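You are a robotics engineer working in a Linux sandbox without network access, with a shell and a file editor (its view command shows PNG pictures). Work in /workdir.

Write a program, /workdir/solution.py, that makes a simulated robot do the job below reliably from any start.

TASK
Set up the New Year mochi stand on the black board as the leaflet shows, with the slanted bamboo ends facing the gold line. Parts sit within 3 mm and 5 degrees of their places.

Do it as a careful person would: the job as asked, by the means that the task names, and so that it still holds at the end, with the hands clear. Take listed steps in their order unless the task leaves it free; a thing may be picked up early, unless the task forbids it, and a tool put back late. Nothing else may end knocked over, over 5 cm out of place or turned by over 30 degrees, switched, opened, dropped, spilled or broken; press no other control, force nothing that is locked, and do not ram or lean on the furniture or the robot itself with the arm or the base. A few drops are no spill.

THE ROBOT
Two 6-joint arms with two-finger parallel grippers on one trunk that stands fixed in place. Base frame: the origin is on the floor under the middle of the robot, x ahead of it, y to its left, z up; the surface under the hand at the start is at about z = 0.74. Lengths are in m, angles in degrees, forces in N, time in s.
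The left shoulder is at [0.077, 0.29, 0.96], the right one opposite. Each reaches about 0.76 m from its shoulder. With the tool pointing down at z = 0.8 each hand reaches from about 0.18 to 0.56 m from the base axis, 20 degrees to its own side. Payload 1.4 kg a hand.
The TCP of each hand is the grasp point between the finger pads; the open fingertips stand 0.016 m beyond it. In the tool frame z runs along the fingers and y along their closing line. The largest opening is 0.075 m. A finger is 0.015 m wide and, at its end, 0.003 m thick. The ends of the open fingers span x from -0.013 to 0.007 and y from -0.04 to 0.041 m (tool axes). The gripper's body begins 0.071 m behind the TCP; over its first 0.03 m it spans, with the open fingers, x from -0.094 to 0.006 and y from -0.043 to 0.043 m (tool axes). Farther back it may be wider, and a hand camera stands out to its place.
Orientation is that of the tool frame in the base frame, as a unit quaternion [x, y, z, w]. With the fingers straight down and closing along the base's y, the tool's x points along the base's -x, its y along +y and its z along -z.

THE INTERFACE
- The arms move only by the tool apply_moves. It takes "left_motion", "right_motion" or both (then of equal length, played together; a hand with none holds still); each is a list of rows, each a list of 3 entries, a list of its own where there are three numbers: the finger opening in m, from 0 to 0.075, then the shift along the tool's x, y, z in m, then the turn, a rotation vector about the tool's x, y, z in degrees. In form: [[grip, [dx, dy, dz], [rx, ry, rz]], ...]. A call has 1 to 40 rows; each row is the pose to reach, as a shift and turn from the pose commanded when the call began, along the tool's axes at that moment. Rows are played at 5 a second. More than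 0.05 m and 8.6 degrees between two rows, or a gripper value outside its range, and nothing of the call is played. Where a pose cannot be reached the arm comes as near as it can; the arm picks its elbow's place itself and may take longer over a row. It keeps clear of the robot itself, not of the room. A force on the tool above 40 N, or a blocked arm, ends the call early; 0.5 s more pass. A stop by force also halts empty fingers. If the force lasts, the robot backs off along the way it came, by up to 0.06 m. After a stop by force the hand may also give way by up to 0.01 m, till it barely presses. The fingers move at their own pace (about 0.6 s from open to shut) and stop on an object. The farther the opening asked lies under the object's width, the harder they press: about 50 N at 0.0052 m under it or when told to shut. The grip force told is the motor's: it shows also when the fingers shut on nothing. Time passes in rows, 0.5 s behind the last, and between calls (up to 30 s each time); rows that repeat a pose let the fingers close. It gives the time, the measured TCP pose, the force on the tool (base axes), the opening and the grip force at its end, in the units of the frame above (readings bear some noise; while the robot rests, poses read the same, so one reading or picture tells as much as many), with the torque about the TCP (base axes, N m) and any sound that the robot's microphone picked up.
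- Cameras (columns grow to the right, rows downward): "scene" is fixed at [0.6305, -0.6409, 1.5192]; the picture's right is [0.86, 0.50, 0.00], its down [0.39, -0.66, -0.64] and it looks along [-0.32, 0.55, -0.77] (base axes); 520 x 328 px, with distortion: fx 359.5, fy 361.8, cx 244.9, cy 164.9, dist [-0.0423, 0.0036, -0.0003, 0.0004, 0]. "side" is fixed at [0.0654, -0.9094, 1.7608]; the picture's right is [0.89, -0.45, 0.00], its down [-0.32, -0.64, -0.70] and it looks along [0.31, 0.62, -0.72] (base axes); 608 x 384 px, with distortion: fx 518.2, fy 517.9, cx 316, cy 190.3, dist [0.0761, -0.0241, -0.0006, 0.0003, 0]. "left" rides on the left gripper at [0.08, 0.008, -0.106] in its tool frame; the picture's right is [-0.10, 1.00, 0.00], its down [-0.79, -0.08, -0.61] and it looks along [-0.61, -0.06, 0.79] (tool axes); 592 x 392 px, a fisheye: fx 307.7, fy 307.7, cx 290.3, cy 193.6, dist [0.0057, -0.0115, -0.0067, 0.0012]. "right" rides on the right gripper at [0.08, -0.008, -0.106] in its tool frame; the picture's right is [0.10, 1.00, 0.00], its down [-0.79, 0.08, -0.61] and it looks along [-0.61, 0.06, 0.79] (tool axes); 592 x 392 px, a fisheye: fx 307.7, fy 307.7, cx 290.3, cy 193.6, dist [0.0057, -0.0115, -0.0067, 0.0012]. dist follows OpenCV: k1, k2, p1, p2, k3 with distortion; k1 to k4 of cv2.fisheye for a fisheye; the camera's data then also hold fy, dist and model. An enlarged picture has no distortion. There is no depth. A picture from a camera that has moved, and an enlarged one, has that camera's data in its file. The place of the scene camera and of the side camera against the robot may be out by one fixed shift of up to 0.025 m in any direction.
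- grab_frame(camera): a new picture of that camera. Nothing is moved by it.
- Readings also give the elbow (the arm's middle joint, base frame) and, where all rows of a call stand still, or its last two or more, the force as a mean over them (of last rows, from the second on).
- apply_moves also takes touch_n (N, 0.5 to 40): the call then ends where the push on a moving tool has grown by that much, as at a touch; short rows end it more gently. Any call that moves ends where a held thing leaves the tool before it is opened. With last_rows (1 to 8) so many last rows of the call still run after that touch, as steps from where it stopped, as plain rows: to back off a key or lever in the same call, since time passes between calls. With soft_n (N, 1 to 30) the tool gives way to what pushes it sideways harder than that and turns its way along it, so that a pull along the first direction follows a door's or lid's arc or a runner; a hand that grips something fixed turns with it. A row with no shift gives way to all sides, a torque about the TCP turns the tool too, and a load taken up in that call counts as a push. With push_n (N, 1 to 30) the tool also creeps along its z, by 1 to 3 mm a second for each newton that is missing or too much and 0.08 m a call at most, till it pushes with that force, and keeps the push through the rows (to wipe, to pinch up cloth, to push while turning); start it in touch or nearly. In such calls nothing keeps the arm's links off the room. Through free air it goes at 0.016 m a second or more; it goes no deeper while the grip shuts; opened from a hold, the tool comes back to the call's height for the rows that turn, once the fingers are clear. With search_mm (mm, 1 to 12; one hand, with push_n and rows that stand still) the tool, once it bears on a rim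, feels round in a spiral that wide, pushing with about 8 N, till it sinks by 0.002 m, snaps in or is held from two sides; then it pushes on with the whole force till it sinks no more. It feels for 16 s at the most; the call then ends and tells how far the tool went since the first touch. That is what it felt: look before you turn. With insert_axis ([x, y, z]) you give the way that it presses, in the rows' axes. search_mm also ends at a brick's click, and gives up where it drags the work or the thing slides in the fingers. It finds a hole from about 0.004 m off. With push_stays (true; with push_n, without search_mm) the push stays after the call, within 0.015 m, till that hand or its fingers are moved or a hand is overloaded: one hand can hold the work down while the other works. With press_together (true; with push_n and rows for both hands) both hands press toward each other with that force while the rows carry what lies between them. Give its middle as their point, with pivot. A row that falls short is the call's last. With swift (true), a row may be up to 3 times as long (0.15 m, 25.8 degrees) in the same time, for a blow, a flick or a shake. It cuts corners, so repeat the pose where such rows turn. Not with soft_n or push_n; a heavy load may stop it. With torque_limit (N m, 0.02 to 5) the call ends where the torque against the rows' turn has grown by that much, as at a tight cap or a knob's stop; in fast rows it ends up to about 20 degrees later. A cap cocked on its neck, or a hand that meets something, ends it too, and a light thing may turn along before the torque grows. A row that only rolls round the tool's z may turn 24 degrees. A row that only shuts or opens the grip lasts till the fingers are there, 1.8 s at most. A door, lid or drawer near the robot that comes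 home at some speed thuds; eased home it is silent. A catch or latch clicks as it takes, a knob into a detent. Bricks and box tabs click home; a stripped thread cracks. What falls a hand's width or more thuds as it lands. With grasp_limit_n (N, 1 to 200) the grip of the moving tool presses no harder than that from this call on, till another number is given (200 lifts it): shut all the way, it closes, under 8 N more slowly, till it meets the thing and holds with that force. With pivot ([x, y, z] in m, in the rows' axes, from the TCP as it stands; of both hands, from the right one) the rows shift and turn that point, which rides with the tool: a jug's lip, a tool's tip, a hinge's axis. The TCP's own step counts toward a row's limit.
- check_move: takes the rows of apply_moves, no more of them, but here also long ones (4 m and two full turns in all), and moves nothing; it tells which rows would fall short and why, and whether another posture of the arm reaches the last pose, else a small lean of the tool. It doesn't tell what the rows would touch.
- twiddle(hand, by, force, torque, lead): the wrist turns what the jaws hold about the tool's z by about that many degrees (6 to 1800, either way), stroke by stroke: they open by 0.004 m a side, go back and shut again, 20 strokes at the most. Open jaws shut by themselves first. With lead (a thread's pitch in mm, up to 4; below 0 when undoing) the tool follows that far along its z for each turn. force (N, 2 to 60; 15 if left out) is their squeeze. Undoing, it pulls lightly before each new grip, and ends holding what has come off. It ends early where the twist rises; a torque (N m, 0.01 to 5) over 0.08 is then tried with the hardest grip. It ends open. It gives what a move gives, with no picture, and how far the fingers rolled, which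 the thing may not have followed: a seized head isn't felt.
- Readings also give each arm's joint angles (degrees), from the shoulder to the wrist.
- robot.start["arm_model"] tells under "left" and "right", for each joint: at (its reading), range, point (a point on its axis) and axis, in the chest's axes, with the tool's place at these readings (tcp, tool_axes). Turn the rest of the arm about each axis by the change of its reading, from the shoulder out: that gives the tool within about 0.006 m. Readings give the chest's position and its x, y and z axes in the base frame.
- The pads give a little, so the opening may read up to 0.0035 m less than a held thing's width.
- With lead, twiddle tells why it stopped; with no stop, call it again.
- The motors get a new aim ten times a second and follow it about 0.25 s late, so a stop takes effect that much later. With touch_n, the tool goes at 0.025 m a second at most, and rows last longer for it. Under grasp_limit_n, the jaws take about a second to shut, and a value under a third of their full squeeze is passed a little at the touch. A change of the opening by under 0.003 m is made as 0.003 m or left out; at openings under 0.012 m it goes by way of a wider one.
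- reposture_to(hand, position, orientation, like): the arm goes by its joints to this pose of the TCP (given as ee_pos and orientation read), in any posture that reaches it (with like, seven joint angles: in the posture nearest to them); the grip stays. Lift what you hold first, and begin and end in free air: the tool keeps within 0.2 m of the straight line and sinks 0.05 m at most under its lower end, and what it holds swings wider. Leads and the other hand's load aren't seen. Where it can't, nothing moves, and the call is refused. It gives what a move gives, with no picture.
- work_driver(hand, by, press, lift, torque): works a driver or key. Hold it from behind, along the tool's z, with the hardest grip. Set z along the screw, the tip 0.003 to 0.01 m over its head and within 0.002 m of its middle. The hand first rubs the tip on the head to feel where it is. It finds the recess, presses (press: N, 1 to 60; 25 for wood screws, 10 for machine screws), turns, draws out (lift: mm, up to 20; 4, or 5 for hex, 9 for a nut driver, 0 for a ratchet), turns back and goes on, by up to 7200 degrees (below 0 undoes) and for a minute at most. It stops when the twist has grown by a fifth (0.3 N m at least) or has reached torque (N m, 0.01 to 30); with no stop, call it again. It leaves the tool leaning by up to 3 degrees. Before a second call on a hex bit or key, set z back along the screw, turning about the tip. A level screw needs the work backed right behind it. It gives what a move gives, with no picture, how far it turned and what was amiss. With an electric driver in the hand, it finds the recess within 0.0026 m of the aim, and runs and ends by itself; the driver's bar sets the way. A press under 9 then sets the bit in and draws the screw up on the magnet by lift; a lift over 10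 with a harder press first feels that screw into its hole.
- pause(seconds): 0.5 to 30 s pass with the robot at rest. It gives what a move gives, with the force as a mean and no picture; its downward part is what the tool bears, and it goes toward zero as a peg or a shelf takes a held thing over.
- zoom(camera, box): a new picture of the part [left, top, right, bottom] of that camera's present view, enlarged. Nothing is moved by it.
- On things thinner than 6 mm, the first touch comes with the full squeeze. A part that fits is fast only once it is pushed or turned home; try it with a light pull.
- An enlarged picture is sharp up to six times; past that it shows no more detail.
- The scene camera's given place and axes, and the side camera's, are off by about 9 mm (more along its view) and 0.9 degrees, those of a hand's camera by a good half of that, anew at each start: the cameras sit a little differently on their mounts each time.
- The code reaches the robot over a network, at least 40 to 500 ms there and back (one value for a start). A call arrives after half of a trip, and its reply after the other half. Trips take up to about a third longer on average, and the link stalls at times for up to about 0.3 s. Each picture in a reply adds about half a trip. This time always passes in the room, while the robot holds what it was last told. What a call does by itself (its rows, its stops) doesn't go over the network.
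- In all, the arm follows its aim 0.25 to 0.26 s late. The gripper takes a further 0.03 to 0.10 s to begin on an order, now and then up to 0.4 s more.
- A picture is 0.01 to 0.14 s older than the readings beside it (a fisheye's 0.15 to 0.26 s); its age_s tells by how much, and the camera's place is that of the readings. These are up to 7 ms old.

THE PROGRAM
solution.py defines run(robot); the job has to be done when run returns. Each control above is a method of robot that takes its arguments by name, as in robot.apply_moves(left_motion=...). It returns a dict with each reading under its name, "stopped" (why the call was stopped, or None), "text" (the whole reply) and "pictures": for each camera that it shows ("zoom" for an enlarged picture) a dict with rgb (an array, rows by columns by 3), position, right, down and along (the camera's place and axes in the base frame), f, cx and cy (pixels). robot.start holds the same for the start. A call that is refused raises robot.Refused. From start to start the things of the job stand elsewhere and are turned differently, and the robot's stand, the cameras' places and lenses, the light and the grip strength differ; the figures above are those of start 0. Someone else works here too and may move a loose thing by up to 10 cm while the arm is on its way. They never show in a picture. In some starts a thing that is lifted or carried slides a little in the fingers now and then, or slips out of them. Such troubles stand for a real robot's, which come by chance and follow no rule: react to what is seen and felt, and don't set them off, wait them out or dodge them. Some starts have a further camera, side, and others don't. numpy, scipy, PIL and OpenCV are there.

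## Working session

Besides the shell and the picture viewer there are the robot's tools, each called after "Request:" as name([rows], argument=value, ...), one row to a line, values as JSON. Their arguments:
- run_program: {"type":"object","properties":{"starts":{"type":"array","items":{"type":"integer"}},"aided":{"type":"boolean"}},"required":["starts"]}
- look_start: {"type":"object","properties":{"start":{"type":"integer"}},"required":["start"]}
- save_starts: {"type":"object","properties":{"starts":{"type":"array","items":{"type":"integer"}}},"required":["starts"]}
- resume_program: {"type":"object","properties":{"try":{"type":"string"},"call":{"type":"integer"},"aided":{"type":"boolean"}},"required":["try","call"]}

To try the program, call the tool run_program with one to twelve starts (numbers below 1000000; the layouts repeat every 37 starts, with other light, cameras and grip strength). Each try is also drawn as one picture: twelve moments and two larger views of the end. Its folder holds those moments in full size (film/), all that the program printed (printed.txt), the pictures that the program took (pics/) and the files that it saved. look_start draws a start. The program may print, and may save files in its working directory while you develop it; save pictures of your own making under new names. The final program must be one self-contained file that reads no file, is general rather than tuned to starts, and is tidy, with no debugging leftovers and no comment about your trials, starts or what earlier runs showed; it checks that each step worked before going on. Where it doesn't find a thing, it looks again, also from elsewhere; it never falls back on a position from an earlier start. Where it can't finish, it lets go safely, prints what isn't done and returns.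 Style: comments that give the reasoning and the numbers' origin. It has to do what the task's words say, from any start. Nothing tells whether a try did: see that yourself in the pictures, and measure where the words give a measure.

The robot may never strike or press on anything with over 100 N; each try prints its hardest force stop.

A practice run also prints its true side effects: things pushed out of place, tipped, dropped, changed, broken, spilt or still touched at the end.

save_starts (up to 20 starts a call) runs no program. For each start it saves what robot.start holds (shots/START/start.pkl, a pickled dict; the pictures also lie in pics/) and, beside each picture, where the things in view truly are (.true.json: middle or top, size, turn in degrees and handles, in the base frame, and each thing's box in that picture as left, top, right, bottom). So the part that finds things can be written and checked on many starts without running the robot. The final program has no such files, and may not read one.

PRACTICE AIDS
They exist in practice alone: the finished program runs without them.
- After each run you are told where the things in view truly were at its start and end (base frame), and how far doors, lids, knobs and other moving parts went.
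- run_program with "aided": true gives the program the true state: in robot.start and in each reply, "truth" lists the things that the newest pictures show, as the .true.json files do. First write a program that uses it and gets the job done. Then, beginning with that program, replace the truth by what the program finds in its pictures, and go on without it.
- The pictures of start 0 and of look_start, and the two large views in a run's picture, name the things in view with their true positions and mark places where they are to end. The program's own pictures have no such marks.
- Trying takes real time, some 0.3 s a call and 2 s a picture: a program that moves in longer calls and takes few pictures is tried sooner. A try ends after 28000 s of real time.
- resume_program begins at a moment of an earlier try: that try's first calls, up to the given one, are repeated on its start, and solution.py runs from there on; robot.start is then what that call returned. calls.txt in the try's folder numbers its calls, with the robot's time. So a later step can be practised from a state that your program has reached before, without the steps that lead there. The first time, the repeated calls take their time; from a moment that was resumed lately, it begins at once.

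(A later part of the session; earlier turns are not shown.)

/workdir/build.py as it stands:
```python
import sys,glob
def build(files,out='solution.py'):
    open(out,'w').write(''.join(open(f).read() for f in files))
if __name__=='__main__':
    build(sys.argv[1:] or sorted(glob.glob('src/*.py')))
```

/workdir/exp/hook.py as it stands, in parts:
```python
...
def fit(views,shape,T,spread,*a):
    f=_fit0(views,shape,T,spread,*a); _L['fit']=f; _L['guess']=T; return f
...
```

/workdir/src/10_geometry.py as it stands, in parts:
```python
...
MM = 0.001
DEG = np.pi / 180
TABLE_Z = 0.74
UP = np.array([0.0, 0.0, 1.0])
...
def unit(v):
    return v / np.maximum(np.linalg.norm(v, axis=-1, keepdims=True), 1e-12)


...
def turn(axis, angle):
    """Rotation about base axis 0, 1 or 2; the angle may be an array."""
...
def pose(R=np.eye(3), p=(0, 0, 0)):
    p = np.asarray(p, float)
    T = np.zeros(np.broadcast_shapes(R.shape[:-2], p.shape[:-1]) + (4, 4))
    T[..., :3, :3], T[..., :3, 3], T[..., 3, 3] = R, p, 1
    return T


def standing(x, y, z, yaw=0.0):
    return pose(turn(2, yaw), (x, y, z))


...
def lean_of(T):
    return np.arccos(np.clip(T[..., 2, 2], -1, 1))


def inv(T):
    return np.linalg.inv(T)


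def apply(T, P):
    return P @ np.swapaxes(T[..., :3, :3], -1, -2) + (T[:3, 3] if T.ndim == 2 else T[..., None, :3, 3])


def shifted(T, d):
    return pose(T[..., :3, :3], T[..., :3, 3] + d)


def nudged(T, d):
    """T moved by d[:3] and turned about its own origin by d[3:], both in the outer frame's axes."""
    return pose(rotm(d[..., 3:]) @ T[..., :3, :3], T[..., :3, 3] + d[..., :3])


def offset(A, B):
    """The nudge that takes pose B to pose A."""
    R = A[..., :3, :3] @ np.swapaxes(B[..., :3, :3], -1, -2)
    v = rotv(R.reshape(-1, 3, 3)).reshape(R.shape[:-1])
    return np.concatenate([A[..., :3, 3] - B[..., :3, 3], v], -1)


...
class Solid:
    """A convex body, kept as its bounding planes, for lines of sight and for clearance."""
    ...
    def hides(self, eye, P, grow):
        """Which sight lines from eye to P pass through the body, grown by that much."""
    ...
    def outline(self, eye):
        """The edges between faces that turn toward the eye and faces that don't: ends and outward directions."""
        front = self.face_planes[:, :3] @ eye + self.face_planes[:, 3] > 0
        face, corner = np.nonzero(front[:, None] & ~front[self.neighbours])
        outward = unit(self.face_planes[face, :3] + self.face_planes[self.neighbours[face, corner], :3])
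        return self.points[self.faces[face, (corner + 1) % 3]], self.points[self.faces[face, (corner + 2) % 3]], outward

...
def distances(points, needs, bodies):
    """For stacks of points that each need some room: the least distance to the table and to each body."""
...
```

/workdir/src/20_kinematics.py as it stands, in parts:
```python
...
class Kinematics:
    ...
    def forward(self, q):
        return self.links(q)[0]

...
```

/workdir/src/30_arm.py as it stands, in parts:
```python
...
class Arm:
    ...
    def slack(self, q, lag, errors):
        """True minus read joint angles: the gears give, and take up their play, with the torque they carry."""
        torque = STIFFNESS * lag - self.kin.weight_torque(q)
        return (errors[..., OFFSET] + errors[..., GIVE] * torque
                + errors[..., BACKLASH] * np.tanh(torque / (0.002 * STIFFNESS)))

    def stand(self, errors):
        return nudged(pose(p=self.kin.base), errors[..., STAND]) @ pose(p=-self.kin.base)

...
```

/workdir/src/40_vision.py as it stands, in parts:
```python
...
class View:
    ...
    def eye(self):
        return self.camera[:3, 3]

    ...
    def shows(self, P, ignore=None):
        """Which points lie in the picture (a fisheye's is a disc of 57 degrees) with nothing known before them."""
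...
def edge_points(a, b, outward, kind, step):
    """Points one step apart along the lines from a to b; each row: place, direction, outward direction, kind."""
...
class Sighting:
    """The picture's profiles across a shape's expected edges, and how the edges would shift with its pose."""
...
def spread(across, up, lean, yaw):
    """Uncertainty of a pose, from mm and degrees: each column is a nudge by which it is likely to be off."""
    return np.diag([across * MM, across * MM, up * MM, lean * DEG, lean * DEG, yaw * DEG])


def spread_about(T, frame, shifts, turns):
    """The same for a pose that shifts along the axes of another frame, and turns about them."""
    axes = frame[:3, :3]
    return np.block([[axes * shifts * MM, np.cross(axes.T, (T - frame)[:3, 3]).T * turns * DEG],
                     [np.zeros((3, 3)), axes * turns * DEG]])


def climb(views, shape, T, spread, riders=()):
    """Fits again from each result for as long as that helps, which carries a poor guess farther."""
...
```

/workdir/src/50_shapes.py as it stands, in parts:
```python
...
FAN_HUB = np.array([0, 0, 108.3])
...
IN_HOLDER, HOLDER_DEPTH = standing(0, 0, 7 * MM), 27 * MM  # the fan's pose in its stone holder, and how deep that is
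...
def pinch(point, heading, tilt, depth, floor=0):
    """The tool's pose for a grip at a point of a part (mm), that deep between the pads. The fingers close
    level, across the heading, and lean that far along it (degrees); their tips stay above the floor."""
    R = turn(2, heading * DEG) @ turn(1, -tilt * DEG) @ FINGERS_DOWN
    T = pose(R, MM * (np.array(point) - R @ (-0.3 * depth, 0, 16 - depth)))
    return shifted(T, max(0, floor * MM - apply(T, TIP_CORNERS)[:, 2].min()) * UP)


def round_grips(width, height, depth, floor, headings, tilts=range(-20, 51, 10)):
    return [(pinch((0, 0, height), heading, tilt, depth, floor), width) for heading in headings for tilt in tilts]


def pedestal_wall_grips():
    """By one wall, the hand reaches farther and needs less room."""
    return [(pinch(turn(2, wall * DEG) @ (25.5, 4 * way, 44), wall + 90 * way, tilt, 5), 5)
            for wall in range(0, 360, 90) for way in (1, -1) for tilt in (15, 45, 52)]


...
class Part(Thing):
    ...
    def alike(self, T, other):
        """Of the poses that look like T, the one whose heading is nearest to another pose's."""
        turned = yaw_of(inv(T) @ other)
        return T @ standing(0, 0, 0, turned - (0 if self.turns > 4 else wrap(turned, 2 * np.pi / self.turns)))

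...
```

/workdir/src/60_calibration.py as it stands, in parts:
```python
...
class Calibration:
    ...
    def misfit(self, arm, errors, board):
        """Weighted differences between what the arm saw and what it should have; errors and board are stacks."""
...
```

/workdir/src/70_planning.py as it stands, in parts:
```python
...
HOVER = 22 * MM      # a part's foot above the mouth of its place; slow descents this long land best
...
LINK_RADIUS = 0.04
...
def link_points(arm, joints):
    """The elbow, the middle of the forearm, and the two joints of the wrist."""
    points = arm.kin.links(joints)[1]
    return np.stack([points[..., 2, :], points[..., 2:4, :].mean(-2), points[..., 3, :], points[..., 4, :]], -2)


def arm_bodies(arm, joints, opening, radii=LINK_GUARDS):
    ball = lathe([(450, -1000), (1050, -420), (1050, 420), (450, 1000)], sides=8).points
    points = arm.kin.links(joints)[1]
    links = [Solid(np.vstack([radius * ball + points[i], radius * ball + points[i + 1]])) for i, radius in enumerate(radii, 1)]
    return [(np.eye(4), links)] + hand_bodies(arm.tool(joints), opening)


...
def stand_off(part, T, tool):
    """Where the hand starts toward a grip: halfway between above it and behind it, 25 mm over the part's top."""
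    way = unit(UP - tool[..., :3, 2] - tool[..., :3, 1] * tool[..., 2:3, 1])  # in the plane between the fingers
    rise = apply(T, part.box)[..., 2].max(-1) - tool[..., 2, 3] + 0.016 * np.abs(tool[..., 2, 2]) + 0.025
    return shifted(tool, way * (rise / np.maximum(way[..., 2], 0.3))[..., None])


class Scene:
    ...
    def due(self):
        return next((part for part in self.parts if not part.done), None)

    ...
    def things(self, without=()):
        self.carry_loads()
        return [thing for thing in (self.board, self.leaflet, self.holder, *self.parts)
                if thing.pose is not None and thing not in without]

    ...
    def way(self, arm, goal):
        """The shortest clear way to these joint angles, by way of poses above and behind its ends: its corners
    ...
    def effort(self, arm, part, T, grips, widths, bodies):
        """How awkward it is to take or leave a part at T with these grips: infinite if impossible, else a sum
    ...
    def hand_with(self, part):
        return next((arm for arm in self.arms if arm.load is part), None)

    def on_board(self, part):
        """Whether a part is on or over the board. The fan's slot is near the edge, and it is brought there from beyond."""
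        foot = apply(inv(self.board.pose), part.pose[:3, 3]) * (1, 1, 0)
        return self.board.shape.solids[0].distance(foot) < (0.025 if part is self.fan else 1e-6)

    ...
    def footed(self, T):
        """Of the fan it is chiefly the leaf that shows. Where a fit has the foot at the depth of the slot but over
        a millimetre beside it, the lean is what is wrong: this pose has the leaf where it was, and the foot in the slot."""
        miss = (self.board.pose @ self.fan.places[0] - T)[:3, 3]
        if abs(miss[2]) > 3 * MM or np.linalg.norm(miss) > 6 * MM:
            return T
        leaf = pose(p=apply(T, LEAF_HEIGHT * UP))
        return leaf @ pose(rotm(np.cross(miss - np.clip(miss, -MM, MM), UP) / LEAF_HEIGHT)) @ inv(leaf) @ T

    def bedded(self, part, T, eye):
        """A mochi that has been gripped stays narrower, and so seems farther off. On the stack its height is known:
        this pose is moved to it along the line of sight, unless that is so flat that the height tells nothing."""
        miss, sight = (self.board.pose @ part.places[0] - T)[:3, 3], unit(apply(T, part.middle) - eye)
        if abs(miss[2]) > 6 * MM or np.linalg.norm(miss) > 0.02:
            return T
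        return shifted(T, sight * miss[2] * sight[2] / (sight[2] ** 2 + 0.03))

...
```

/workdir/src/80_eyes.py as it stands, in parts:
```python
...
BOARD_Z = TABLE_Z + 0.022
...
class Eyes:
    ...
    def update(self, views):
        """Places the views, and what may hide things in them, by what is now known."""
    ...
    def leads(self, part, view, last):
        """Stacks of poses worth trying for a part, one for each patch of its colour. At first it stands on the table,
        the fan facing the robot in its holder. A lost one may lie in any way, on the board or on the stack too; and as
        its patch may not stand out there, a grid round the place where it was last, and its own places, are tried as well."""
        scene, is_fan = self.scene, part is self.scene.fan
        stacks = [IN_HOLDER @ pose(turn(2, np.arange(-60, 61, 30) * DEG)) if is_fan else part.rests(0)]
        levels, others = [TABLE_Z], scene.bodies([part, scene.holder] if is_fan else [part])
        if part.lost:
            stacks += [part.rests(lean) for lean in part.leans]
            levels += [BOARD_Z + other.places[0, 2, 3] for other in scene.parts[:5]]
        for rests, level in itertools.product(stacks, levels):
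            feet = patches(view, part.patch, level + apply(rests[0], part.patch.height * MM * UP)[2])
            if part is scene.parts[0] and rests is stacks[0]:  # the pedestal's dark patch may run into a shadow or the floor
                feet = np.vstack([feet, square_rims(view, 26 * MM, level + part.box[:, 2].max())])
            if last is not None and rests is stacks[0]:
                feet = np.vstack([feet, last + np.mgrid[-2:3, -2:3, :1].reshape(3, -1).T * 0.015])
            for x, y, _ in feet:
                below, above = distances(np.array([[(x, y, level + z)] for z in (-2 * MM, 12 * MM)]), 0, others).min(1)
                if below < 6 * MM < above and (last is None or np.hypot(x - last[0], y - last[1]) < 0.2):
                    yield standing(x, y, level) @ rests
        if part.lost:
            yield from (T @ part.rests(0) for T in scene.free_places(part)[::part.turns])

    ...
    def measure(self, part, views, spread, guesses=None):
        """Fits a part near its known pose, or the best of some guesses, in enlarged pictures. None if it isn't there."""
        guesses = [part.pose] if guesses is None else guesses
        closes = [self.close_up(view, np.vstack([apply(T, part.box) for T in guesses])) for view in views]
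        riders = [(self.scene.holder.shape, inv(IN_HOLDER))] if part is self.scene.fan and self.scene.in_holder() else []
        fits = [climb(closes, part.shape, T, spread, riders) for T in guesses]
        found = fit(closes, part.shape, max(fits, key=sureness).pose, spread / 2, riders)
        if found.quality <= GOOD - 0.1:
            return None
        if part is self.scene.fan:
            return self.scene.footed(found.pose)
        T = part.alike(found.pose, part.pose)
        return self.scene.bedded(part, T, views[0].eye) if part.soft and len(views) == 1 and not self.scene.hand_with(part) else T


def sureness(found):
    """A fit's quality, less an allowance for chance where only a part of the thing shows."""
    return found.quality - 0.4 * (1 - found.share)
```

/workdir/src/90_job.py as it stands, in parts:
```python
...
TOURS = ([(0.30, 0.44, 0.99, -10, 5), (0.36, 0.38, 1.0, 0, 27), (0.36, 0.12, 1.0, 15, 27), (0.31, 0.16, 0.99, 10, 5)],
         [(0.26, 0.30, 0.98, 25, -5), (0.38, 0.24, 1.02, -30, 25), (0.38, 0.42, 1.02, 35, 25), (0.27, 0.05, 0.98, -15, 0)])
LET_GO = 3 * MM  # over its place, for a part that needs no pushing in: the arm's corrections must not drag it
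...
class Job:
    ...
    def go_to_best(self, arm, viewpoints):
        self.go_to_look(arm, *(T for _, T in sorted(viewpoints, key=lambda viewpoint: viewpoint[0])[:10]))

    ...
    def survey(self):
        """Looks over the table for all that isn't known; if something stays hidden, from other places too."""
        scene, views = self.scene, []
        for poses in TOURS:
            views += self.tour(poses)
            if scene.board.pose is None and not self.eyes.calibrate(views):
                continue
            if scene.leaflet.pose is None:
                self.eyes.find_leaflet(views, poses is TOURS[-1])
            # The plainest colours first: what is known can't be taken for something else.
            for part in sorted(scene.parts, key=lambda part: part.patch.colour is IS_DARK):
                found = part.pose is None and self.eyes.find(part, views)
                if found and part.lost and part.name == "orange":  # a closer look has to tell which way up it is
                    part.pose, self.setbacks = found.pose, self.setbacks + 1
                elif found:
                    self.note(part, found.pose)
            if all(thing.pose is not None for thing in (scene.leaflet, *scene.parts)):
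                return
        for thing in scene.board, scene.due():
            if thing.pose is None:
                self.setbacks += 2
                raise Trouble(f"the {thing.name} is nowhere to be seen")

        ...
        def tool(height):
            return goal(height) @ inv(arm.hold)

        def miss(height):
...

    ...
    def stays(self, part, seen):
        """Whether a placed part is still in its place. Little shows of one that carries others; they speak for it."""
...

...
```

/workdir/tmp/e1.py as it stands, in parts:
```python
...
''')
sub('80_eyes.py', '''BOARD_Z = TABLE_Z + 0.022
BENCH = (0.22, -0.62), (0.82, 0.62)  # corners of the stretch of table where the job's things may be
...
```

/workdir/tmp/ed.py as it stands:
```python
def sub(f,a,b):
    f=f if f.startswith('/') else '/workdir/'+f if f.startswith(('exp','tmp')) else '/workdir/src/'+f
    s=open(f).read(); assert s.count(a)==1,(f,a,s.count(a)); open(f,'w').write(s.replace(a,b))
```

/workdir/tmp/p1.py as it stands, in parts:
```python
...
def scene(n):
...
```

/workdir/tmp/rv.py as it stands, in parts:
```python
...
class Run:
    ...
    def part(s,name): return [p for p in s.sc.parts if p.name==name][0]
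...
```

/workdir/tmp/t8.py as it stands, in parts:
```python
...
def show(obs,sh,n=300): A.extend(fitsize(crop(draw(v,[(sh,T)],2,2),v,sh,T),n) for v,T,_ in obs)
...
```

```bash
cd /workdir; export PYTHONPATH=$PYTHONPATH:/workdir/tmp; cat > tmp/e3.py <<'EOF'
from ed import sub
sub('80_eyes.py', '''        found = fit(closes, part.shape, max(fits, key=sureness).pose, spread / 2, riders)
''', '''        found = fit(closes, part.shape, max(fits, key=support if part.lost else sureness).pose, spread / 2, riders)
''')
sub('80_eyes.py', '''    return found.quality - 0.4 * (1 - found.share)
''', '''    return found.quality - 0.4 * (1 - found.share)


def support(found):
    """How many more of a fit's points lie on edges than off them. An orange that is thought to lie on its leaf
    fits as well as one that stands, but explains less of the picture."""
    return (2 * found.quality - 1) * found.count
''')
EOF
python3 tmp/e3.py; python3 build.py src/*.py exp/hook.py; grep -n -v "nudge\|board True" runs/041_start231/log.txt | sed -n '/^26[4-9]/,$p' | cut -c1-190 | tail -50; cat exp/hook.py | head -120
```

```text
300:  measure fan @386 t784 q0.65 n297 [-0.9 0.0 -1.0 | -0.2 -0.0 -0.0] est-truth -0.1 1.0 z0.2 yaw 0.7 lean 2.3/3
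301:  approach @387 t789 [0.5 -0.6 0.4 | -0.1 -0.1 0.2]
303:  measure fan @389 t789 q0.78 n297 [-0.2 0.0 -0.8 | -0.4 -0.0 -0.2] est-truth -0.3 1.6 z-0.6 yaw 0.5 lean 2.4/3
304:  watch @390 t796 left face 0.80
305:  grip @391 t797 10.0 -> 10.1 mm 0.0 N
308:  measure fan @396 t799 q0.75 n388 [-0.1 -0.0 1.4 | 0.7 -0.1 -0.1] est-truth -0.5 0.6 z0.8 yaw 0.4 lean 2.4/3
311:  measure fan @401 t803 q0.74 n403 [0.1 0.0 0.1 | -0.1 1.0 0.1] est-truth 0.0 0.7 z0.9 yaw 0.5 lean 1.4/2
314:  measure fan @406 t806 q0.92 n317 [-0.5 0.0 0.1 | -0.1 3.9 1.3] est-truth -0.1 0.8 z1.0 yaw -0.2 lean 2.5/2
315:  grip @407 t809 17.0 -> 17.0 mm 0.0 N
318:  measure fan @413 t814 q0.83 n541 [0.1 -0.2 -0.1 | 0.1 0.0 0.2] est-truth 0.1 0.6 z1.0 yaw -0.0 lean 2.6/2
319:  MISPLACED fan 1.20
320:NOTE steady
322:  measure fan @417 t826 q0.74 n299 [0.7 -0.5 -0.2 | -0.2 0.0 -0.3] est-truth 0.9 0.3 z0.7 yaw -0.3 lean 2.6/2
323:  approach @418 t832 [2.3 1.2 -0.1 | 0.4 -0.4 0.5]
325:  measure fan @420 t832 q0.78 n298 [-0.2 -0.2 -0.3 | 0.1 0.1 -0.1] est-truth 0.9 -0.0 z0.5 yaw -0.4 lean 2.7/2
326:  watch @421 t837 right face 0.86
327:  grip @422 t839 10.0 -> 10.3 mm 0.0 N
330:  measure fan @427 t841 q0.96 n344 [0.2 0.3 0.1 | -0.4 -0.2 -0.2] est-truth 0.9 0.8 z0.5 yaw -0.5 lean 2.6/2
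333:  measure fan @432 t845 q0.97 n342 [-0.0 -0.2 -0.2 | 0.0 -0.0 0.0] est-truth 0.8 0.5 z0.3 yaw -0.5 lean 2.5/2
336:  measure fan @437 t848 q0.96 n348 [-0.0 -0.0 -0.1 | 0.0 -1.2 0.1] est-truth 1.1 0.5 z0.3 yaw -0.4 lean 1.3/1
339:  measure fan @442 t852 q0.97 n345 [0.3 0.2 -0.0 | 0.1 -1.8 -0.4] est-truth 0.8 0.5 z0.2 yaw 0.2 lean 0.6/1
340:  grip @443 t854 17.0 -> 17.5 mm 0.0 N
343:  measure fan @449 t859 q0.78 n531 [-0.0 -0.1 -0.0 | -0.0 -0.0 0.1] est-truth 0.7 0.5 z0.2 yaw 0.3 lean 0.6/1
344:  MISPLACED fan 0.27
345:INSPECT @449 t859
348:  measure pedestal @457 t884 q0.93 n127 [-0.7 0.6 1.5 | 0.2 0.6 0.5] est-truth -0.2 0.4 z1.2 yaw 0.4 lean 0.6/0
349:  measure dish @459 t884 q0.77 n534 [-0.2 -0.3 0.3 | 0.0 0.1 -0.1] est-truth 1.1 -0.2 z1.1 yaw 0.2 lean 0.5/0
350:  measure large mochi @461 t884 q0.84 n103 [1.0 0.4 0.5 | 0.3 0.5 -0.0] est-truth 1.1 0.5 z1.0 yaw 0.0 lean 0.9/0
351:  measure small mochi @463 t884 q0.83 n93 [0.7 0.8 0.4 | -1.5 0.9 0.0] est-truth 1.3 0.6 z1.2 yaw 0.0 lean 0.1/0
352:  measure orange @465 t884 q0.80 n243 [-0.3 0.3 1.1 | 0.7 0.0 1.3] est-truth 0.6 0.4 z0.5 yaw 1.2 lean 0.2/0
353:  measure fan @467 t884 q0.93 n435 [-0.2 0.6 0.8 | 0.3 0.1 0.2] est-truth 0.7 0.7 z1.0 yaw 0.4 lean 0.5/1
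354:  measure posy @469 t884 q0.80 n696 [0.8 0.9 -0.1 | -0.6 0.2 0.3] est-truth 0.6 0.5 z1.1 yaw 0.2 lean 0.6/0
355:  measure posy @471 t884 q0.87 n523 [-0.9 1.4 1.0 | 0.5 0.1 1.4] est-truth -0.6 1.6 z2.3 yaw 0.9 lean 0.6/0
356:  MISPLACED pedestal 0.50
357:  MISPLACED pedestal 0.50
358:  MISPLACED dish 0.29
359:  MISPLACED dish 0.29
360:  MISPLACED large mochi 0.64
361:  MISPLACED large mochi 0.64
362:  MISPLACED small mochi 0.59
363:  MISPLACED small mochi 0.59
364:  MISPLACED orange 0.64
365:  MISPLACED orange 0.64
366:  MISPLACED fan 0.24
367:  MISPLACED fan 0.24
368:  MISPLACED posy 0.27
369:  MISPLACED posy 0.27
370:  MISPLACED posy 0.92
371:  MISPLACED posy 0.92
372:END @473 t901 cpu 293


import pickle, time, traceback
_L={'f':None,'r':None,'views':[], 'job':None}
def _log(*a):
    _L['f'].write(' '.join(str(x) for x in a)+'\n'); _L['f'].flush()
def _v6(d): return '[%s | %s]'%(' '.join('%.1f'%(x/MM) for x in d[:3]),' '.join('%.1f'%(x/DEG) for x in d[3:]))
class _Logged:
    def __init__(s,robot): s.r=robot; s.start=robot.start; s.Refused=robot.Refused; s.n=0; s.t=0; s.truth=None; s.f=open('calls_text.txt','w')
    def __getattr__(s,name):
        def call(**kw):
            s.n+=1; r=getattr(s.r,name)(**kw); s.t=r.get('time_s',s.t); s.last=r
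            if r.get('pictures') and name=='grab_frame': s.truth=r.get('truth')
            s.f.write(f'--- {s.n} {name} '+' '.join(f'{k}={len(v)} rows, last {np.round(np.r_[v[-1][0],v[-1][1],v[-1][2]],4).tolist()}' if k.endswith('motion') else f'{k}={v}' for k,v in kw.items())+'\n'+r['text']+'\n'); s.f.flush()
            if r.get('stopped'): _log('   !! stopped',s.n,r['stopped'])
            for l in r['text'].split('\n'):
                if 'sound' in l.lower() or 'hear' in l.lower() or 'short by' in l: _log('   !!',s.n,l[:200])
            return r
        return call
_TN={'pedestal':('wooden pedestal',0),'dish':('offering dish',0),'large mochi':('large round mochi',0),'small mochi':('small round mochi',0),'orange':('little orange',90),'fan':('paper fan',90),'posy':('bamboo posy',90)}
def _truth(part,T):
    """estimate minus truth, both relative to the board"""
    tr=_L['r'].truth; sc=_L['job'].scene
    if not tr or part.name not in _TN: return ''
    for t in tr:
        if t['name']=='lacquer board': _L['B']=standing(t['centre'][0]-.006,t['centre'][1],.762,(t['yaw']+90)*DEG)
    c=[t for t in tr if t['name']==_TN[part.name][0]]
    if not c or 'B' not in _L: return ''
    E=_L['B']@inv(sc.board.pose)@T; mid=apply(E,np.array([0,0,part.box[:,2].max()/2]))
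    t=min(c,key=lambda t:np.linalg.norm(np.array(t['centre'])-mid))
    return 'est-truth %.1f %.1f z%.1f yaw %.1f lean %.1f/%s'%(*((mid-t['centre'])[:2]/MM),(E[2,3]-t['foot_top_z'][0])/MM,wrap(yaw_of(E)-(t['yaw']+_TN[part.name][1])*DEG,2*np.pi/part.turns)/DEG if part.turns<5 else 0,lean_of(E)/DEG,t.get('tilt'))
def _wrap(cls,name,before=None,after=None):
    if not hasattr(cls,name): return
    old=getattr(cls,name)
    def new(self,*a,**k):
        if before: before(self,*a,**k)
        r=old(self,*a,**k)
        if after: after(r,self,*a,**k)
        return r
    setattr(cls,name,new)
def _at(): return '@%d t%.0f'%(_L['r'].n,_L['r'].t)
_fit0=fit
def fit(views,shape,T,spread,*a):
    f=_fit0(views,shape,T,spread,*a); _L['fit']=f; _L['guess']=T; return f
def _keep(view):
    sc=_L['job'].scene
    _L['views'].append(dict(n=_L['r'].n,side=view.arm.side,pic={k:v for k,v in list(_L['r'].last['pictures'].values())[0].items()},q=view.q,lag=view.lag,opening=view.opening,camera=view.camera,tool=view.tool(),errors=view.arm.errors.copy(),drift=view.arm.drift,
        poses=[t.pose for t in (sc.board,sc.leaflet,sc.holder,*sc.parts)],other=(view.arm.other.q,view.arm.other.aim,view.arm.other.width,view.arm.other.errors.copy()),truth=_L['r'].truth,hold=view.arm.hold if view.arm.load else None))
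_wrap(Eyes,'whole',after=lambda r,s,*a,**k:_keep(r)); _wrap(Eyes,'close_up',after=lambda r,s,*a,**k:_keep(r))
_wrap(Eyes,'calibrate',after=lambda r,s,v:_log('calibrated',r,[len(x) for x in s.calibration.records.values()],len(s.calibration.tips),_at()))
_wrap(Eyes,'find',after=lambda r,s,p,v,*a,**k:_log('  find',p.name,len(v),'none' if r is None else 'q%.2f n%d (%.3f %.3f %.0f) %s'%(r.quality,r.count,*r.pose[:2,3],yaw_of(r.pose)/DEG,_truth(p,r.pose))))
_wrap(Eyes,'see_board',after=lambda r,s,v:_log('  board',r,'q%.2f n%d'%(_L['fit'].quality,_L['fit'].count),'seen',_v6(offset(_L['fit'].pose,_L['guess'])),'drift',_v6(offset(v.arm.drift@s.scene.board.pose,s.scene.board.pose))))
_wrap(Eyes,'measure',after=lambda r,s,p,*a,**k:_log('  measure',p.name,_at(),'q%.2f n%d'%(_L['fit'].quality,_L['fit'].count),'NONE' if r is None else _v6(offset(r,p.pose))+' '+_truth(p,r)))
def _plan(m,s,p,*a,**k):
    d=lambda T:'%d/%d'%(lean_of(-T)/DEG,m.arm.room(m.arm.joints_for(T))/DEG)
    _log('PLAN',p.name,_at(),m.arm.side,'cost %.1f'%m.cost,d(p.pose@m.grip),'held' if s.hand_with(p) else '','>',d(m.goal@m.grip),'goal',np.round((inv(s.board.pose)@m.goal)[:3,3]/MM).tolist(),'handover' if m.taker else '')
_wrap(Scene,'plan',after=_plan)
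_wrap(Arm,'approach',after=lambda r,s,T,*a,**k:_log('  approach',_at(),_v6(offset(s.tool(),T))))
_wrap(Arm,'nudge',after=lambda r,s,g,p,t:_log('  nudge',_v6(offset(s.tool()@pose(p=p),g@pose(p=p)))))
_wrap(Arm,'set_grip',after=lambda r,s,o,*a,**k:_log('  grip',_at(),'%.1f -> %.1f mm %.1f N'%(o/MM,s.width/MM,s.squeeze)))
_wrap(Scene,'misplacement',after=lambda r,s,p,*a:_log('  MISPLACED',p.name,'%.2f'%r))
_wrap(Arm,'feels_load',after=lambda r,s:r or _log('  feels',r,'%.1f mm %.1f N'%(s.width/MM,s.squeeze)))
_wrap(Job,'watch',after=lambda r,s,a,p:_log('  watch',_at(),a.side,'face %.2f'%abs(unit(apply(p.pose,p.middle)-(a.tool()@a.seat())[:3,3])@p.pose[:3,0])))
_wrap(Job,'release',before=lambda s,a,T=None:T is not None and _log('  SEATED',_v6(offset(a.tool()@a.hold,T))))
_wrap(Job,'steady_fan',before=lambda s:_log('NOTE steady'))
_L['moves']=[]
def _f0(s,path,*a,**k): _L['m']=dict(n=_L['r'].n,side=s.side,q0=s.q.copy(),at0=s.joints(),aim0=s.aim.copy(),way0=s.way.copy(),path=np.array(path),errors=s.errors.copy(),by=traceback.extract_stack(limit=3)[0].name,load=s.load and s.load.name)
def _f1(r,s,path,*a,**k): _L['moves'].append(dict(_L['m'],q1=s.q.copy(),at1=s.joints(),aim1=s.aim.copy(),way1=s.way.copy(),stopped=r))
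_wrap(Arm,'follow',_f0,_f1)
_wrap(Job,'__init__',after=lambda r,s,robot:_L.update(job=s))
_T0=Trouble.__init__
def _T(self,*a): _log('TROUBLE',_at(),*a); _T0(self,*a)
Trouble.__init__=_T
_run0=run
def run(robot):
    _L['f']=open('log.txt','w'); _L['r']=_Logged(robot)
    try: _run0(_L['r'])
    except Exception: _log(traceback.format_exc()); print('EXC',traceback.format_exc().split('\n')[-2][-70:])
    _log('END',_at(),'cpu %.0f'%time.process_time())
    pickle.dump((_L['views'],{k:v for k,v in robot.start.items() if k!='pictures'}),open('views.pkl','wb')); pickle.dump(_L['moves'],open('moves.pkl','wb'))
def _snap():
    j=_L['job']; sc=j.scene
    S=dict(n=_L['r'].n,arms=[{k:(sc.parts.index(v) if k=='load' and v is not None else v) for k,v in a.__dict__.items() if k not in('robot','kin','other')} for a in j.arms],
           things=[{k:v for k,v in t.__dict__.items() if k in('pose','lost','done','tries','doubts','care','miss')} for t in (sc.board,sc.leaflet,sc.holder,*sc.parts)])
    _L.setdefault('snaps',[]).append(pickle.loads(pickle.dumps(S))); pickle.dump(_L['snaps'],open('snaps.pkl','wb'))
_wrap(Scene,'plan',before=lambda *a,**k:_snap()); _wrap(Job,'watch',before=lambda *a,**k:_snap())
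_T1=Trouble.__init__
def _T2(self,*a): _snap(); _T1(self,*a)
Trouble.__init__=_T2
def _foot(s):
    sc=_L['job'].scene; return _v6(min((offset(s.tool()@s.hold,T) for T in sc.board.pose@s.load.places),key=lambda d:np.linalg.norm(d*(1,1,1,.1,.1,.1))))
_wrap(Arm,'stir',after=lambda r,s,T:_log('  stir',_at(),_foot(s)))
_wrap(Arm,'press',before=lambda s,T,d:d==0 and _log('  over',_foot(s)),after=lambda r,s,T,d:_log('  press',_at(),_foot(s)))
_wrap(Arm,'read',after=lambda r,s,reply:setattr(s,'squeeze',reply[s.side+'_grasp_force']))
_wrap(Job,'inspect',before=lambda s:_log('INSPECT',_at()))
def _peek(r,s,o,*a,**k):
    sc=_L['job'].scene
    if sc.fan.pose is not None and sc.due() is sc.fan and sc.on_board(sc.fan) and o>0:
        t=[t for t in _L['r'].grab_frame(camera=s.other.side).get('truth') or [] if t['name']=='paper fan']
        _log('  PEEK fan tilt',t and (t[0]['tilt'],t[0]['centre']))
_wrap(Arm,'follow_load',after=lambda r,s,**k:_log('  await',_at(),'%.1f mm %.1f N'%(s.width/MM,s.squeeze)))
```

```bash
cd /workdir; awk 'length>120{print FILENAME":"FNR":"$0}' src/*.py | sed 's/^src\///'; python3 -m pyflakes --version; python3 -m pylint --version; python3 -m black --version
```

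```text
10_geometry.py:130:        hidden = (unit(P - eye) @ middle) ** 2 > middle @ middle - radius ** 2  # only lines through its bounding ball can
10_geometry.py:135:            hidden[hidden] = np.where(b <= -1e-12, t, 0).max(1, initial=0) < np.where(b > -1e-12, t, 1).min(1, initial=1)
30_arm.py:36:        self.load, self.span, self.closed_to = None, None, None  # a held part, its width in the grip, and the reading of that
30_arm.py:154:        With an aim that is merely lower the soft wrist gives way, and a long part skids off by two thirds of the depth."""
30_arm.py:163:        """Bears down with a newton or two in shrinking circles round T: a part that has caught on its mouth finds the way in."""
30_arm.py:192:        """A straight move whose last 25 mm are slow: that lands within a millimetre, where a fast one overshoots by two."""
40_vision.py:87:    """The border of a flat convex figure, given in mm; the kind tells how its inside (or, if hollow, its outside) looks."""
40_vision.py:115:        E = np.vstack([self.marks[:0]] + [edge_points(*body.outline(eye), kind, self.step) for body, kind in self.outlines])
40_vision.py:187:    """The shape's pose, from a guess that is off by about the spread. Riders are further shapes, with their poses on it.
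40_vision.py:193:        sightings = [Sighting(view, member, T, reach, seat) for view in views for member, seat in [(shape, np.eye(4)), *riders]]
40_vision.py:261:    _, _, stats, middles = cv2.connectedComponentsWithStats(cv2.morphologyEx(mask, cv2.MORPH_CLOSE, np.ones((size, size))))
50_shapes.py:123:FINGER_SECTIONS = (16, -6.4, 2.7), (-11.3, -25, 7.5), (-38, -46, 18.7), (-57, -94, 26), (-72, -94, 26)  # z, back, thickness
50_shapes.py:124:FINGERS = [[Solid(MM * np.array([(x, side * y, z) for z, back, thick in sections for x in (7, back) for y in (0, thick)]))
50_shapes.py:133:    path = np.array([(-41.3, 37.5, -35), (-6.4, 37.5, 15.9), (7, 37.5, 15.5), (7, 40.2, 15.5), (7, 45, -11.3), (7, 54.9, -35)])
50_shapes.py:192:        for radius, spoke, depth in [(30, np.clip(tilt, -45, 45), 12)] + [(39, 51 * np.sign(tilt), 10)] * (abs(tilt) >= 35):
50_shapes.py:194:    return grips + [(pinch((0, 0, z), heading, tilt, 6), 10) for heading in (0, 180) for z, tilt in ((72, 60), (72, 70), (80, 75))]
50_shapes.py:249:        """The poses in which the part, turned by a stack of rotations, rests on the level 0, its patch over the origin."""
50_shapes.py:266:    """The parts in the leaflet's order. Soft food keeps a dent from 7 N on, and the grip passes a low limit a little."""
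50_shapes.py:268:                 round_grips(56, 28, 14, 10, range(0, 360, 90), range(-20, 31, 10)),  # leaning farther, the camera loses its rim
50_shapes.py:269:                 [90], round_grips(56, 24, 10, 0, range(0, 360, 90), (40, 50, 60, 88, 110, -70)) + pedestal_wall_grips()),
60_calibration.py:18:        noise = np.linalg.inv(found.information / 0.5 ** 2 + np.eye(6)) + np.diag([0.25 * MM] * 3 + [0.05 * DEG] * 3) ** 2
60_calibration.py:19:        self.records[view.arm].append((view.q, view.lag, view.camera, found.pose, np.linalg.cholesky(np.linalg.inv(noise)).T))
60_calibration.py:29:            cameras = arm.stand(errors)[:, None] @ arm.kin.forward(q + arm.slack(q, lag, errors[:, None])) @ seat[:, None]
60_calibration.py:41:            R = np.hstack([self.misfit(arm, errors, boards) for arm, errors in zip(self.arms, np.split(X[:, :-3], 2, 1))])
70_planning.py:39:    links = [Solid(np.vstack([radius * ball + points[i], radius * ball + points[i + 1]])) for i, radius in enumerate(radii, 1)]
70_planning.py:117:            shifts = np.array([up * UP + b * back for up in (0.03, 0.06, 0.1, 0.15, 0.21) for b in (0, 0.04, 0.09, 0.16)])
70_planning.py:145:                hidden = np.any([solid.hides(apply(inv(B), eye), apply(inv(B), points), 0) for B, solids in screens for solid in solids], 0)
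70_planning.py:157:        stations = np.stack([shifted(tools, 3 * MM * UP), stand_off(part, T, tools), shifted(tools, (part.sink + HOVER) * UP)])
70_planning.py:162:        cost = np.where(room > 2.5 * DEG, cost + 2 * np.exp(-np.maximum(joints[0, ..., 2] - 20 * DEG, 0) / (12 * DEG)), np.inf)
70_planning.py:178:        return all(np.linalg.norm((other.pose - T)[:3, 3]) > 0.03 for other in self.things([part]) if other.name == part.name)
70_planning.py:186:        return (self.parts[n - 1].pose - self.board.pose)[:3, 3] * (1, 1, 0) if 0 < n < 5 and self.parts[n - 1].done else np.zeros(3)
70_planning.py:197:        return np.maximum(np.linalg.norm(misses[:, :3], axis=1) / (3 * MM), np.linalg.norm(misses[:, 3:], axis=1) / (5 * DEG)).min()
70_planning.py:215:        """Whether a part is on or over the board. The fan's slot is near the edge, and it is brought there from beyond."""
70_planning.py:228:        a millimetre beside it, the lean is what is wrong: this pose has the leaf where it was, and the foot in the slot."""
70_planning.py:292:        leans = np.where((tilts > 0) & (tilts < (115 if part is self.fan else 55)), lean_of(-part.pose @ part.grips), np.inf)
70_planning.py:332:        return np.array([move.cost + self.effort(move.arm, part, spots, move.grip, move.width, bodies) for move in moves])
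70_planning.py:354:        spots = np.array([standing(x, y, z, yaw * DEG) for x in np.arange(0.36, 0.49, 0.04) for y in np.arange(-0.24, 0.25, 0.06)
70_planning.py:356:        spots = np.vstack([spots @ pose(p=FAN_HUB * MM) @ pose(turn(1, lean * DEG)) @ pose(p=-FAN_HUB * MM) for lean in leans])
70_planning.py:361:        pairs = [(giver._replace(cost=giver.cost + 1 + 4 * np.exp(-gap / (5 * MM))), taker) for giver, taker, gap in pairs if gap > 2 * MM]
70_planning.py:369:                links = distances(link_points(taker.arm, joints[1]), LINK_RADIUS, arm_bodies(giver.arm, joints[0], giver.width))
80_eyes.py:80:        fits = [climb(self.update(views), leaflet.shape, board.pose @ standing(0.24, y, TABLE_Z - BOARD_Z), spread(25, 3, 1, 5))
80_eyes.py:91:        its patch may not stand out there, a grid round the place where it was last, and its own places, are tried as well."""
80_eyes.py:100:            if part is scene.parts[0] and rests is stacks[0]:  # the pedestal's dark patch may run into a shadow or the floor
80_eyes.py:120:                fits = [fit([view], part.shape, T, spread_about(T, pivot, (6, 6, 1.5), (lean, lean, 12))) for T in guesses]
80_eyes.py:150:        """Fits a part near its known pose, or the best of some guesses, in enlarged pictures. None if it isn't there."""
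80_eyes.py:153:        riders = [(self.scene.holder.shape, inv(IN_HOLDER))] if part is self.scene.fan and self.scene.in_holder() else []
80_eyes.py:161:        return self.scene.bedded(part, T, views[0].eye) if part.soft and len(views) == 1 and not self.scene.hand_with(part) else T
90_job.py:8:         [(0.26, 0.30, 0.98, 25, -5), (0.38, 0.24, 1.02, -30, 25), (0.38, 0.42, 1.02, 35, 25), (0.27, 0.05, 0.98, -15, 0)])
90_job.py:32:        """Runs a motion. A soft load that settles in the grip is taken for a lost one; if it is still there, the motion goes on."""
90_job.py:109:        # The fan's faces look alike. Its front is taken to be the upper one where it lies, the nearer one where it stands.
90_job.py:166:        slides = np.array([pads @ pose(turn(1, tip * DEG), -drop * MM * UP) @ inv(pads) for drop in (0, 8, 16) for tip in tips])
90_job.py:169:            # A round outline tells its direction well but not its distance; that follows from its sliding only downward.
90_job.py:216:        tools = nudged(arm.tool(), np.linspace(1, 0.3, 8)[:, None] * offset(stand_off(part, part.pose, arm.tool()), arm.tool()))
90_job.py:252:        """A fan that leans jams in its slot and would take the board along, so it is stood up and tried with a short pull."""
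90_job.py:357:                # The fan's foot is so far from the wrist that corrections only add scatter. It enters without force, in case
90_job.py:358:                # it has missed, and goes home along the slot's far wall, which keeps it from falling that way when let go.
90_job.py:367:                if miss(LET_GO)[2] > 8 * MM and not self.scene.on_board(part):  # it hangs lower than thought, and has landed
90_job.py:406:            self.move(arm, arm.line, shifted(arm.tool(), aside * fan.pose[:3, 0]), 0.01)  # so that no finger rubs on the leaf
90_job.py:426:        """A last look at the stand from both sides, and a closer one at what seems amiss. Tells whether all is in place."""
90_job.py:432:            self.go_to_best(arm, [(cost - 2 * lean_of(-T), T) for cost, T in scene.viewpoints(arm, points, 0.28, scene.parts)
90_job.py:439:            if not self.stays(part, seen) and (seen is None or part is not scene.fan):  # the fan's lean shows best from the sides
90_job.py:507:            due.lost, due.pose = True, None  # what was taken for it may only look like it, so the whole table is searched
python3.13: No module named pyflakes
python3.13: No module named pylint
python3.13: No module named black
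```

```bash
cd /workdir; export PYTHONPATH=$PYTHONPATH:/workdir/tmp; cp -r src bak/src_ctx15b; cat > tmp/e4.py <<'EOF'
import collections
R=collections.defaultdict(dict)
def r(f,n,text,upto=None): R[f][n]=(text.strip('\n')+'\n',upto or n)
f='10_geometry.py'
r(f,130,'''
        hidden = (unit(P - eye) @ middle) ** 2 > middle @ middle - radius ** 2  # the lines through its bounding ball
''')
r(f,135,'''
            enters, leaves = np.where(b <= -1e-12, t, 0).max(1, initial=0), np.where(b > -1e-12, t, 1).min(1, initial=1)
            hidden[hidden] = enters < leaves
''')
f='30_arm.py'
r(f,36,'''
        self.load = None  # a held part
        self.span, self.closed_to = None, None  # its width in the grip, and the reading of that
''')
r(f,154,'''
        With an aim that is merely lower the soft wrist gives way, and a long part skids by two thirds of the depth."""
''')
r(f,163,'''
        """Bears down with a newton or two in shrinking circles round T, so that a part on its mouth finds the way in."""
'''.replace('round T, so that a part on its mouth finds the way in','round T: a part caught on its mouth finds the way in'))
r(f,192,'''
        """A straight move whose last 25 mm are slow: that lands within a millimetre; a fast one overshoots by two."""
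''')
f='40_vision.py'
r(f,87,'''
    """The border of a flat convex figure, in mm; the kind tells how its inside (or, if hollow, its outside) looks."""
''')
r(f,115,'''
        outlines = [edge_points(*body.outline(eye), kind, self.step) for body, kind in self.outlines]
        E = np.vstack([self.marks[:0], *outlines])
''')
r(f,187,'''
    """The shape's pose, from a guess that is off by about the spread. Riders are further shapes with their poses on it.
''')
r(f,193,'''
        sightings = [Sighting(view, member, T, reach, seat)
                     for view in views for member, seat in [(shape, np.eye(4)), *riders]]
''')
r(f,261,'''
    mask = cv2.morphologyEx(mask, cv2.MORPH_CLOSE, np.ones((size, size)))
    _, _, stats, middles = cv2.connectedComponentsWithStats(mask)
''')
f='50_shapes.py'
r(f,123,'''
# Each section: its z, the x of its back, its thickness.
FINGER_SECTIONS = (16, -6.4, 2.7), (-11.3, -25, 7.5), (-38, -46, 18.7), (-57, -94, 26), (-72, -94, 26)
''')
r(f,124,'''
FINGERS = [[Solid(MM * np.array([(x, side * y, z) for z, back, thick in piece for x in (7, back) for y in (0, thick)]))
            for piece in (FINGER_SECTIONS[:2], FINGER_SECTIONS[1:3], FINGER_SECTIONS[2:])] for side in (1, -1)]
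''',125)
r(f,133,'''
    path = np.array([(-41.3, 37.5, -35), (-6.4, 37.5, 15.9), (7, 37.5, 15.5),
                     (7, 40.2, 15.5), (7, 45, -11.3), (7, 54.9, -35)])
''')
r(f,192,'''
        by_middle, by_corner = (30, np.clip(tilt, -45, 45), 12), (39, 51 * np.sign(tilt), 10)
        for radius, spoke, depth in [by_middle, by_corner] if abs(tilt) >= 35 else [by_middle]:
''')
r(f,194,'''
    return grips + [(pinch((0, 0, z), heading, tilt, 6), 10)
                    for heading in (0, 180) for z, tilt in ((72, 60), (72, 70), (80, 75))]
''')
r(f,249,'''
        """The poses in which the part, turned by a stack of rotations, rests on level 0, its patch over the origin."""
''')
r(f,266,'''
    """The parts in the leaflet's order. Soft food keeps a dent from 7 N on, and the grip passes a low limit a little.
    A hand that leans over 30 degrees loses sight of the pedestal's rim, so those grips are spare ones."""
''')
r(f,268,'''
                 round_grips(56, 28, 14, 10, range(0, 360, 90), range(-20, 31, 10)), [90],
                 round_grips(56, 24, 10, 0, range(0, 360, 90), (40, 50, 60, 88, 110, -70)) + pedestal_wall_grips()),
''',269)
f='60_calibration.py'
r(f,18,'''
        noise = inv(found.information / 0.5 ** 2 + np.eye(6)) + np.diag([0.25 * MM] * 3 + [0.05 * DEG] * 3) ** 2
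        self.records[view.arm].append((view.q, view.lag, view.camera, found.pose, np.linalg.cholesky(inv(noise)).T))
''',19)
r(f,29,'''
            joints = q + arm.slack(q, lag, errors[:, None])
            cameras = arm.stand(errors)[:, None] @ arm.kin.forward(joints) @ seat[:, None]
''')
r(f,41,'''
            R = np.hstack([self.misfit(arm, own, boards) for arm, own in zip(self.arms, np.split(X[:, :-3], 2, 1))])
''')
f='70_planning.py'
r(f,39,'''
    links = [Solid(np.vstack([r * ball + points[i], r * ball + points[i + 1]])) for i, r in enumerate(radii, 1)]
''')
r(f,117,'''
            shifts = np.array([up * UP + b * back
                               for up in (0.03, 0.06, 0.1, 0.15, 0.21) for b in (0, 0.04, 0.09, 0.16)])
''')
r(f,145,'''
                hidden = np.any([solid.hides(apply(inv(B), eye), apply(inv(B), points), 0)
                                 for B, solids in screens for solid in solids], 0)
''')
r(f,157,'''
        raised, hovering = shifted(tools, 3 * MM * UP), shifted(tools, (part.sink + HOVER) * UP)
        stations = np.stack([raised, stand_off(part, T, tools), hovering])
''')
r(f,162,'''
        cost += 2 * np.exp(-np.maximum(joints[0, ..., 2] - 20 * DEG, 0) / (12 * DEG))
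        cost = np.where(room > 2.5 * DEG, cost, np.inf)
''')
r(f,178,'''
        return all(np.linalg.norm((other.pose - T)[:3, 3]) > 0.03
                   for other in self.things([part]) if other.name == part.name)
''')
r(f,186,'''
        if 0 < n < 5 and self.parts[n - 1].done:
            return (self.parts[n - 1].pose - self.board.pose)[:3, 3] * (1, 1, 0)
        return np.zeros(3)
''')
r(f,197,'''
        shifts, turns = np.linalg.norm(misses.reshape(-1, 2, 3), axis=2).T
        return np.maximum(shifts / (3 * MM), turns / (5 * DEG)).min()
''')
r(f,215,'''
        """Whether a part is on or over the board. The fan's slot is near the edge, and the fan comes from beyond."""
''')
r(f,227,'''
        """Of the fan it is chiefly the leaf that shows. Where a fit has the foot at the depth of the slot but
        over a millimetre beside it, the lean is what is wrong: this pose keeps the leaf, and has the foot in the slot."""
'''.replace('this pose keeps the leaf, and has the foot in the slot','this pose keeps the leaf and puts the foot right'),228)
r(f,292,'''
        from_above = (tilts > 0) & (tilts < (115 if part is self.fan else 55))  # once the part stands
        leans = np.where(from_above, lean_of(-part.pose @ part.grips), np.inf)
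''')
r(f,332,'''
        return np.array([move.cost + self.effort(move.arm, part, spots, move.grip, move.width, bodies)
                         for move in moves])
''')
r(f,354,'''
        spots = np.array([standing(x, y, z, yaw * DEG) for x in np.arange(0.36, 0.49, 0.04)
                          for y in np.arange(-0.24, 0.25, 0.06) for z in (0.78, 0.82, 0.86) for yaw in range(-60, 61, 15)])
        hub = pose(p=FAN_HUB * MM)
        spots = np.vstack([spots @ hub @ pose(turn(1, lean * DEG)) @ inv(hub) for lean in leans])
'''.replace('''np.array([standing(x, y, z, yaw * DEG) for x in np.arange(0.36, 0.49, 0.04)
                          for y in np.arange(-0.24, 0.25, 0.06) for z in (0.78, 0.82, 0.86) for yaw in range(-60, 61, 15)])''','''np.array([standing(x, y, z, yaw * DEG)
                          for x in np.arange(0.36, 0.49, 0.04) for y in np.arange(-0.24, 0.25, 0.06)
                          for z in (0.78, 0.82, 0.86) for yaw in range(-60, 61, 15)])'''),356)
r(f,361,'''
        pairs = [(giver._replace(cost=giver.cost + 1 + 4 * np.exp(-gap / (5 * MM))), taker)
                 for giver, taker, gap in pairs if gap > 2 * MM]
''')
r(f,369,'''
                giving_arm = arm_bodies(giver.arm, joints[0], giver.width)
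                links = distances(link_points(taker.arm, joints[1]), LINK_RADIUS, giving_arm)
''')
f='80_eyes.py'
r(f,80,'''
        guesses = [board.pose @ standing(0.24, y, TABLE_Z - BOARD_Z) for y in (0, -0.07, 0.07)]
        fits = [climb(self.update(views), leaflet.shape, T, spread(25, 3, 1, 5)) for T in guesses]
''',81)
r(f,89,'''
        """Stacks of poses worth trying for a part, one for each patch of its colour. At first it stands on the table,
        the fan facing the robot in its holder. A lost one may lie in any way, on the board or on the stack too; as its
        patch may not stand out there, a grid round the place where it was last, and its own places, are tried too."""
''',91)
r(f,100,'''
            if part is scene.parts[0] and rests is stacks[0]:  # the pedestal's dark patch may run into the floor's
''')
r(f,120,'''
                fits = [fit([view], part.shape, T, spread_about(T, pivot, (6, 6, 1.5), (lean, lean, 12)))
                        for T in guesses]
''')
r(f,150,'''
        """Fits a part near its known pose, or the best of some guesses, in enlarged pictures. None if it isn't seen."""
''')
r(f,153,'''
        in_holder = part is self.scene.fan and self.scene.in_holder()
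        riders = [(self.scene.holder.shape, inv(IN_HOLDER))] if in_holder else []
''')
r(f,161,'''
        if part.soft and len(views) == 1 and not self.scene.hand_with(part):
            return self.scene.bedded(part, T, views[0].eye)
        return T
''')
f='90_job.py'
r(f,7,'''
FIRST_TOUR = (0.30, 0.44, 0.99, -10, 5), (0.36, 0.38, 1.0, 0, 27), (0.36, 0.12, 1.0, 15, 27), (0.31, 0.16, 0.99, 10, 5)
SECOND_TOUR = ((0.26, 0.30, 0.98, 25, -5), (0.38, 0.24, 1.02, -30, 25),
               (0.38, 0.42, 1.02, 35, 25), (0.27, 0.05, 0.98, -15, 0))
''',8)
r(f,32,'''
        """Runs a motion, and checks the loads. A soft one that settles in the grip stops the arm as if it were lost;
        if it is still there, the motion goes on."""
''')
r(f,109,'''
        # The fan's faces look alike. The upper one counts as its front where it lies, the nearer one where it stands.
''')
r(f,166,'''
        slides = np.array([pads @ pose(turn(1, tip * DEG), -drop * MM * UP) @ inv(pads)
                           for drop in (0, 8, 16) for tip in tips])
''')
r(f,169,'''
            # A round outline tells its direction well but not its distance; that follows from its sliding only down.
''')
r(f,216,'''
        away = offset(stand_off(part, part.pose, arm.tool()), arm.tool())
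        tools = nudged(arm.tool(), np.linspace(1, 0.3, 8)[:, None] * away)
''')
r(f,252,'''
        """A fan that leans jams in its slot and would lift the board, so it is stood up and tried with a short pull."""
''')
r(f,357,'''
                # The fan's foot is so far from the wrist that corrections only add scatter. It enters without force,
                # in case it has missed, and goes home along the slot's far wall, which keeps it from falling that way.
''',358)
r(f,367,'''
                if miss(LET_GO)[2] > 8 * MM and not self.scene.on_board(part):  # it hangs low, and has landed
''')
r(f,406,'''
            self.move(arm, arm.line, shifted(arm.tool(), aside * fan.pose[:3, 0]), 0.01)  # both fingers off the leaf
''')
r(f,426,'''
        """A last look at the stand from both sides, and a closer one at what seems amiss. Tells whether all is well."""
''')
r(f,432,'''
            viewpoints = scene.viewpoints(arm, points, 0.28, scene.parts)
            self.go_to_best(arm, [(cost - 2 * lean_of(-T), T) for cost, T in viewpoints
''')
r(f,439,'''
            # The fan's lean shows best from the sides, so it needs a closer look only if it didn't show.
            if not self.stays(part, seen) and (seen is None or part is not scene.fan):
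''')
r(f,507,'''
            due.lost, due.pose = True, None  # what was taken for it may only look like it: the whole table is searched
''')
for f,reps in R.items():
    L=open('src/'+f).readlines()
    for n in sorted(reps,reverse=True):
        text,upto=reps[n]; L[n-1:upto]=[text]
    open('src/'+f,'w').write(''.join(L))
from ed import sub
sub('90_job.py','for poses in TOURS:','for poses in FIRST_TOUR, SECOND_TOUR:')
sub('90_job.py','poses is TOURS[-1]','poses is SECOND_TOUR')
EOF
python3 tmp/e4.py; diff -r bak/src_ctx15b src | grep -c '^<'; awk 'length>120{print FILENAME":"FNR":"length":"$0}' src/*.py; python3 build.py; python3 -c "import solution"; diff -r bak/src_ctx15b src | grep '^<' | awk 'length<=122'
```

```text
69
<             for sections in (FINGER_SECTIONS[:2], FINGER_SECTIONS[1:3], FINGER_SECTIONS[2:])] for side in (1, -1)]
<         """Of the fan it is chiefly the leaf that shows. Where a fit has the foot at the depth of the slot but over
<                 for y in (0, -0.07, 0.07)]
<         the fan facing the robot in its holder. A lost one may lie in any way, on the board or on the stack too; and as
< TOURS = ([(0.30, 0.44, 0.99, -10, 5), (0.36, 0.38, 1.0, 0, 27), (0.36, 0.12, 1.0, 15, 27), (0.31, 0.16, 0.99, 10, 5)],
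<         for poses in TOURS:
<                 self.eyes.find_leaflet(views, poses is TOURS[-1])
```

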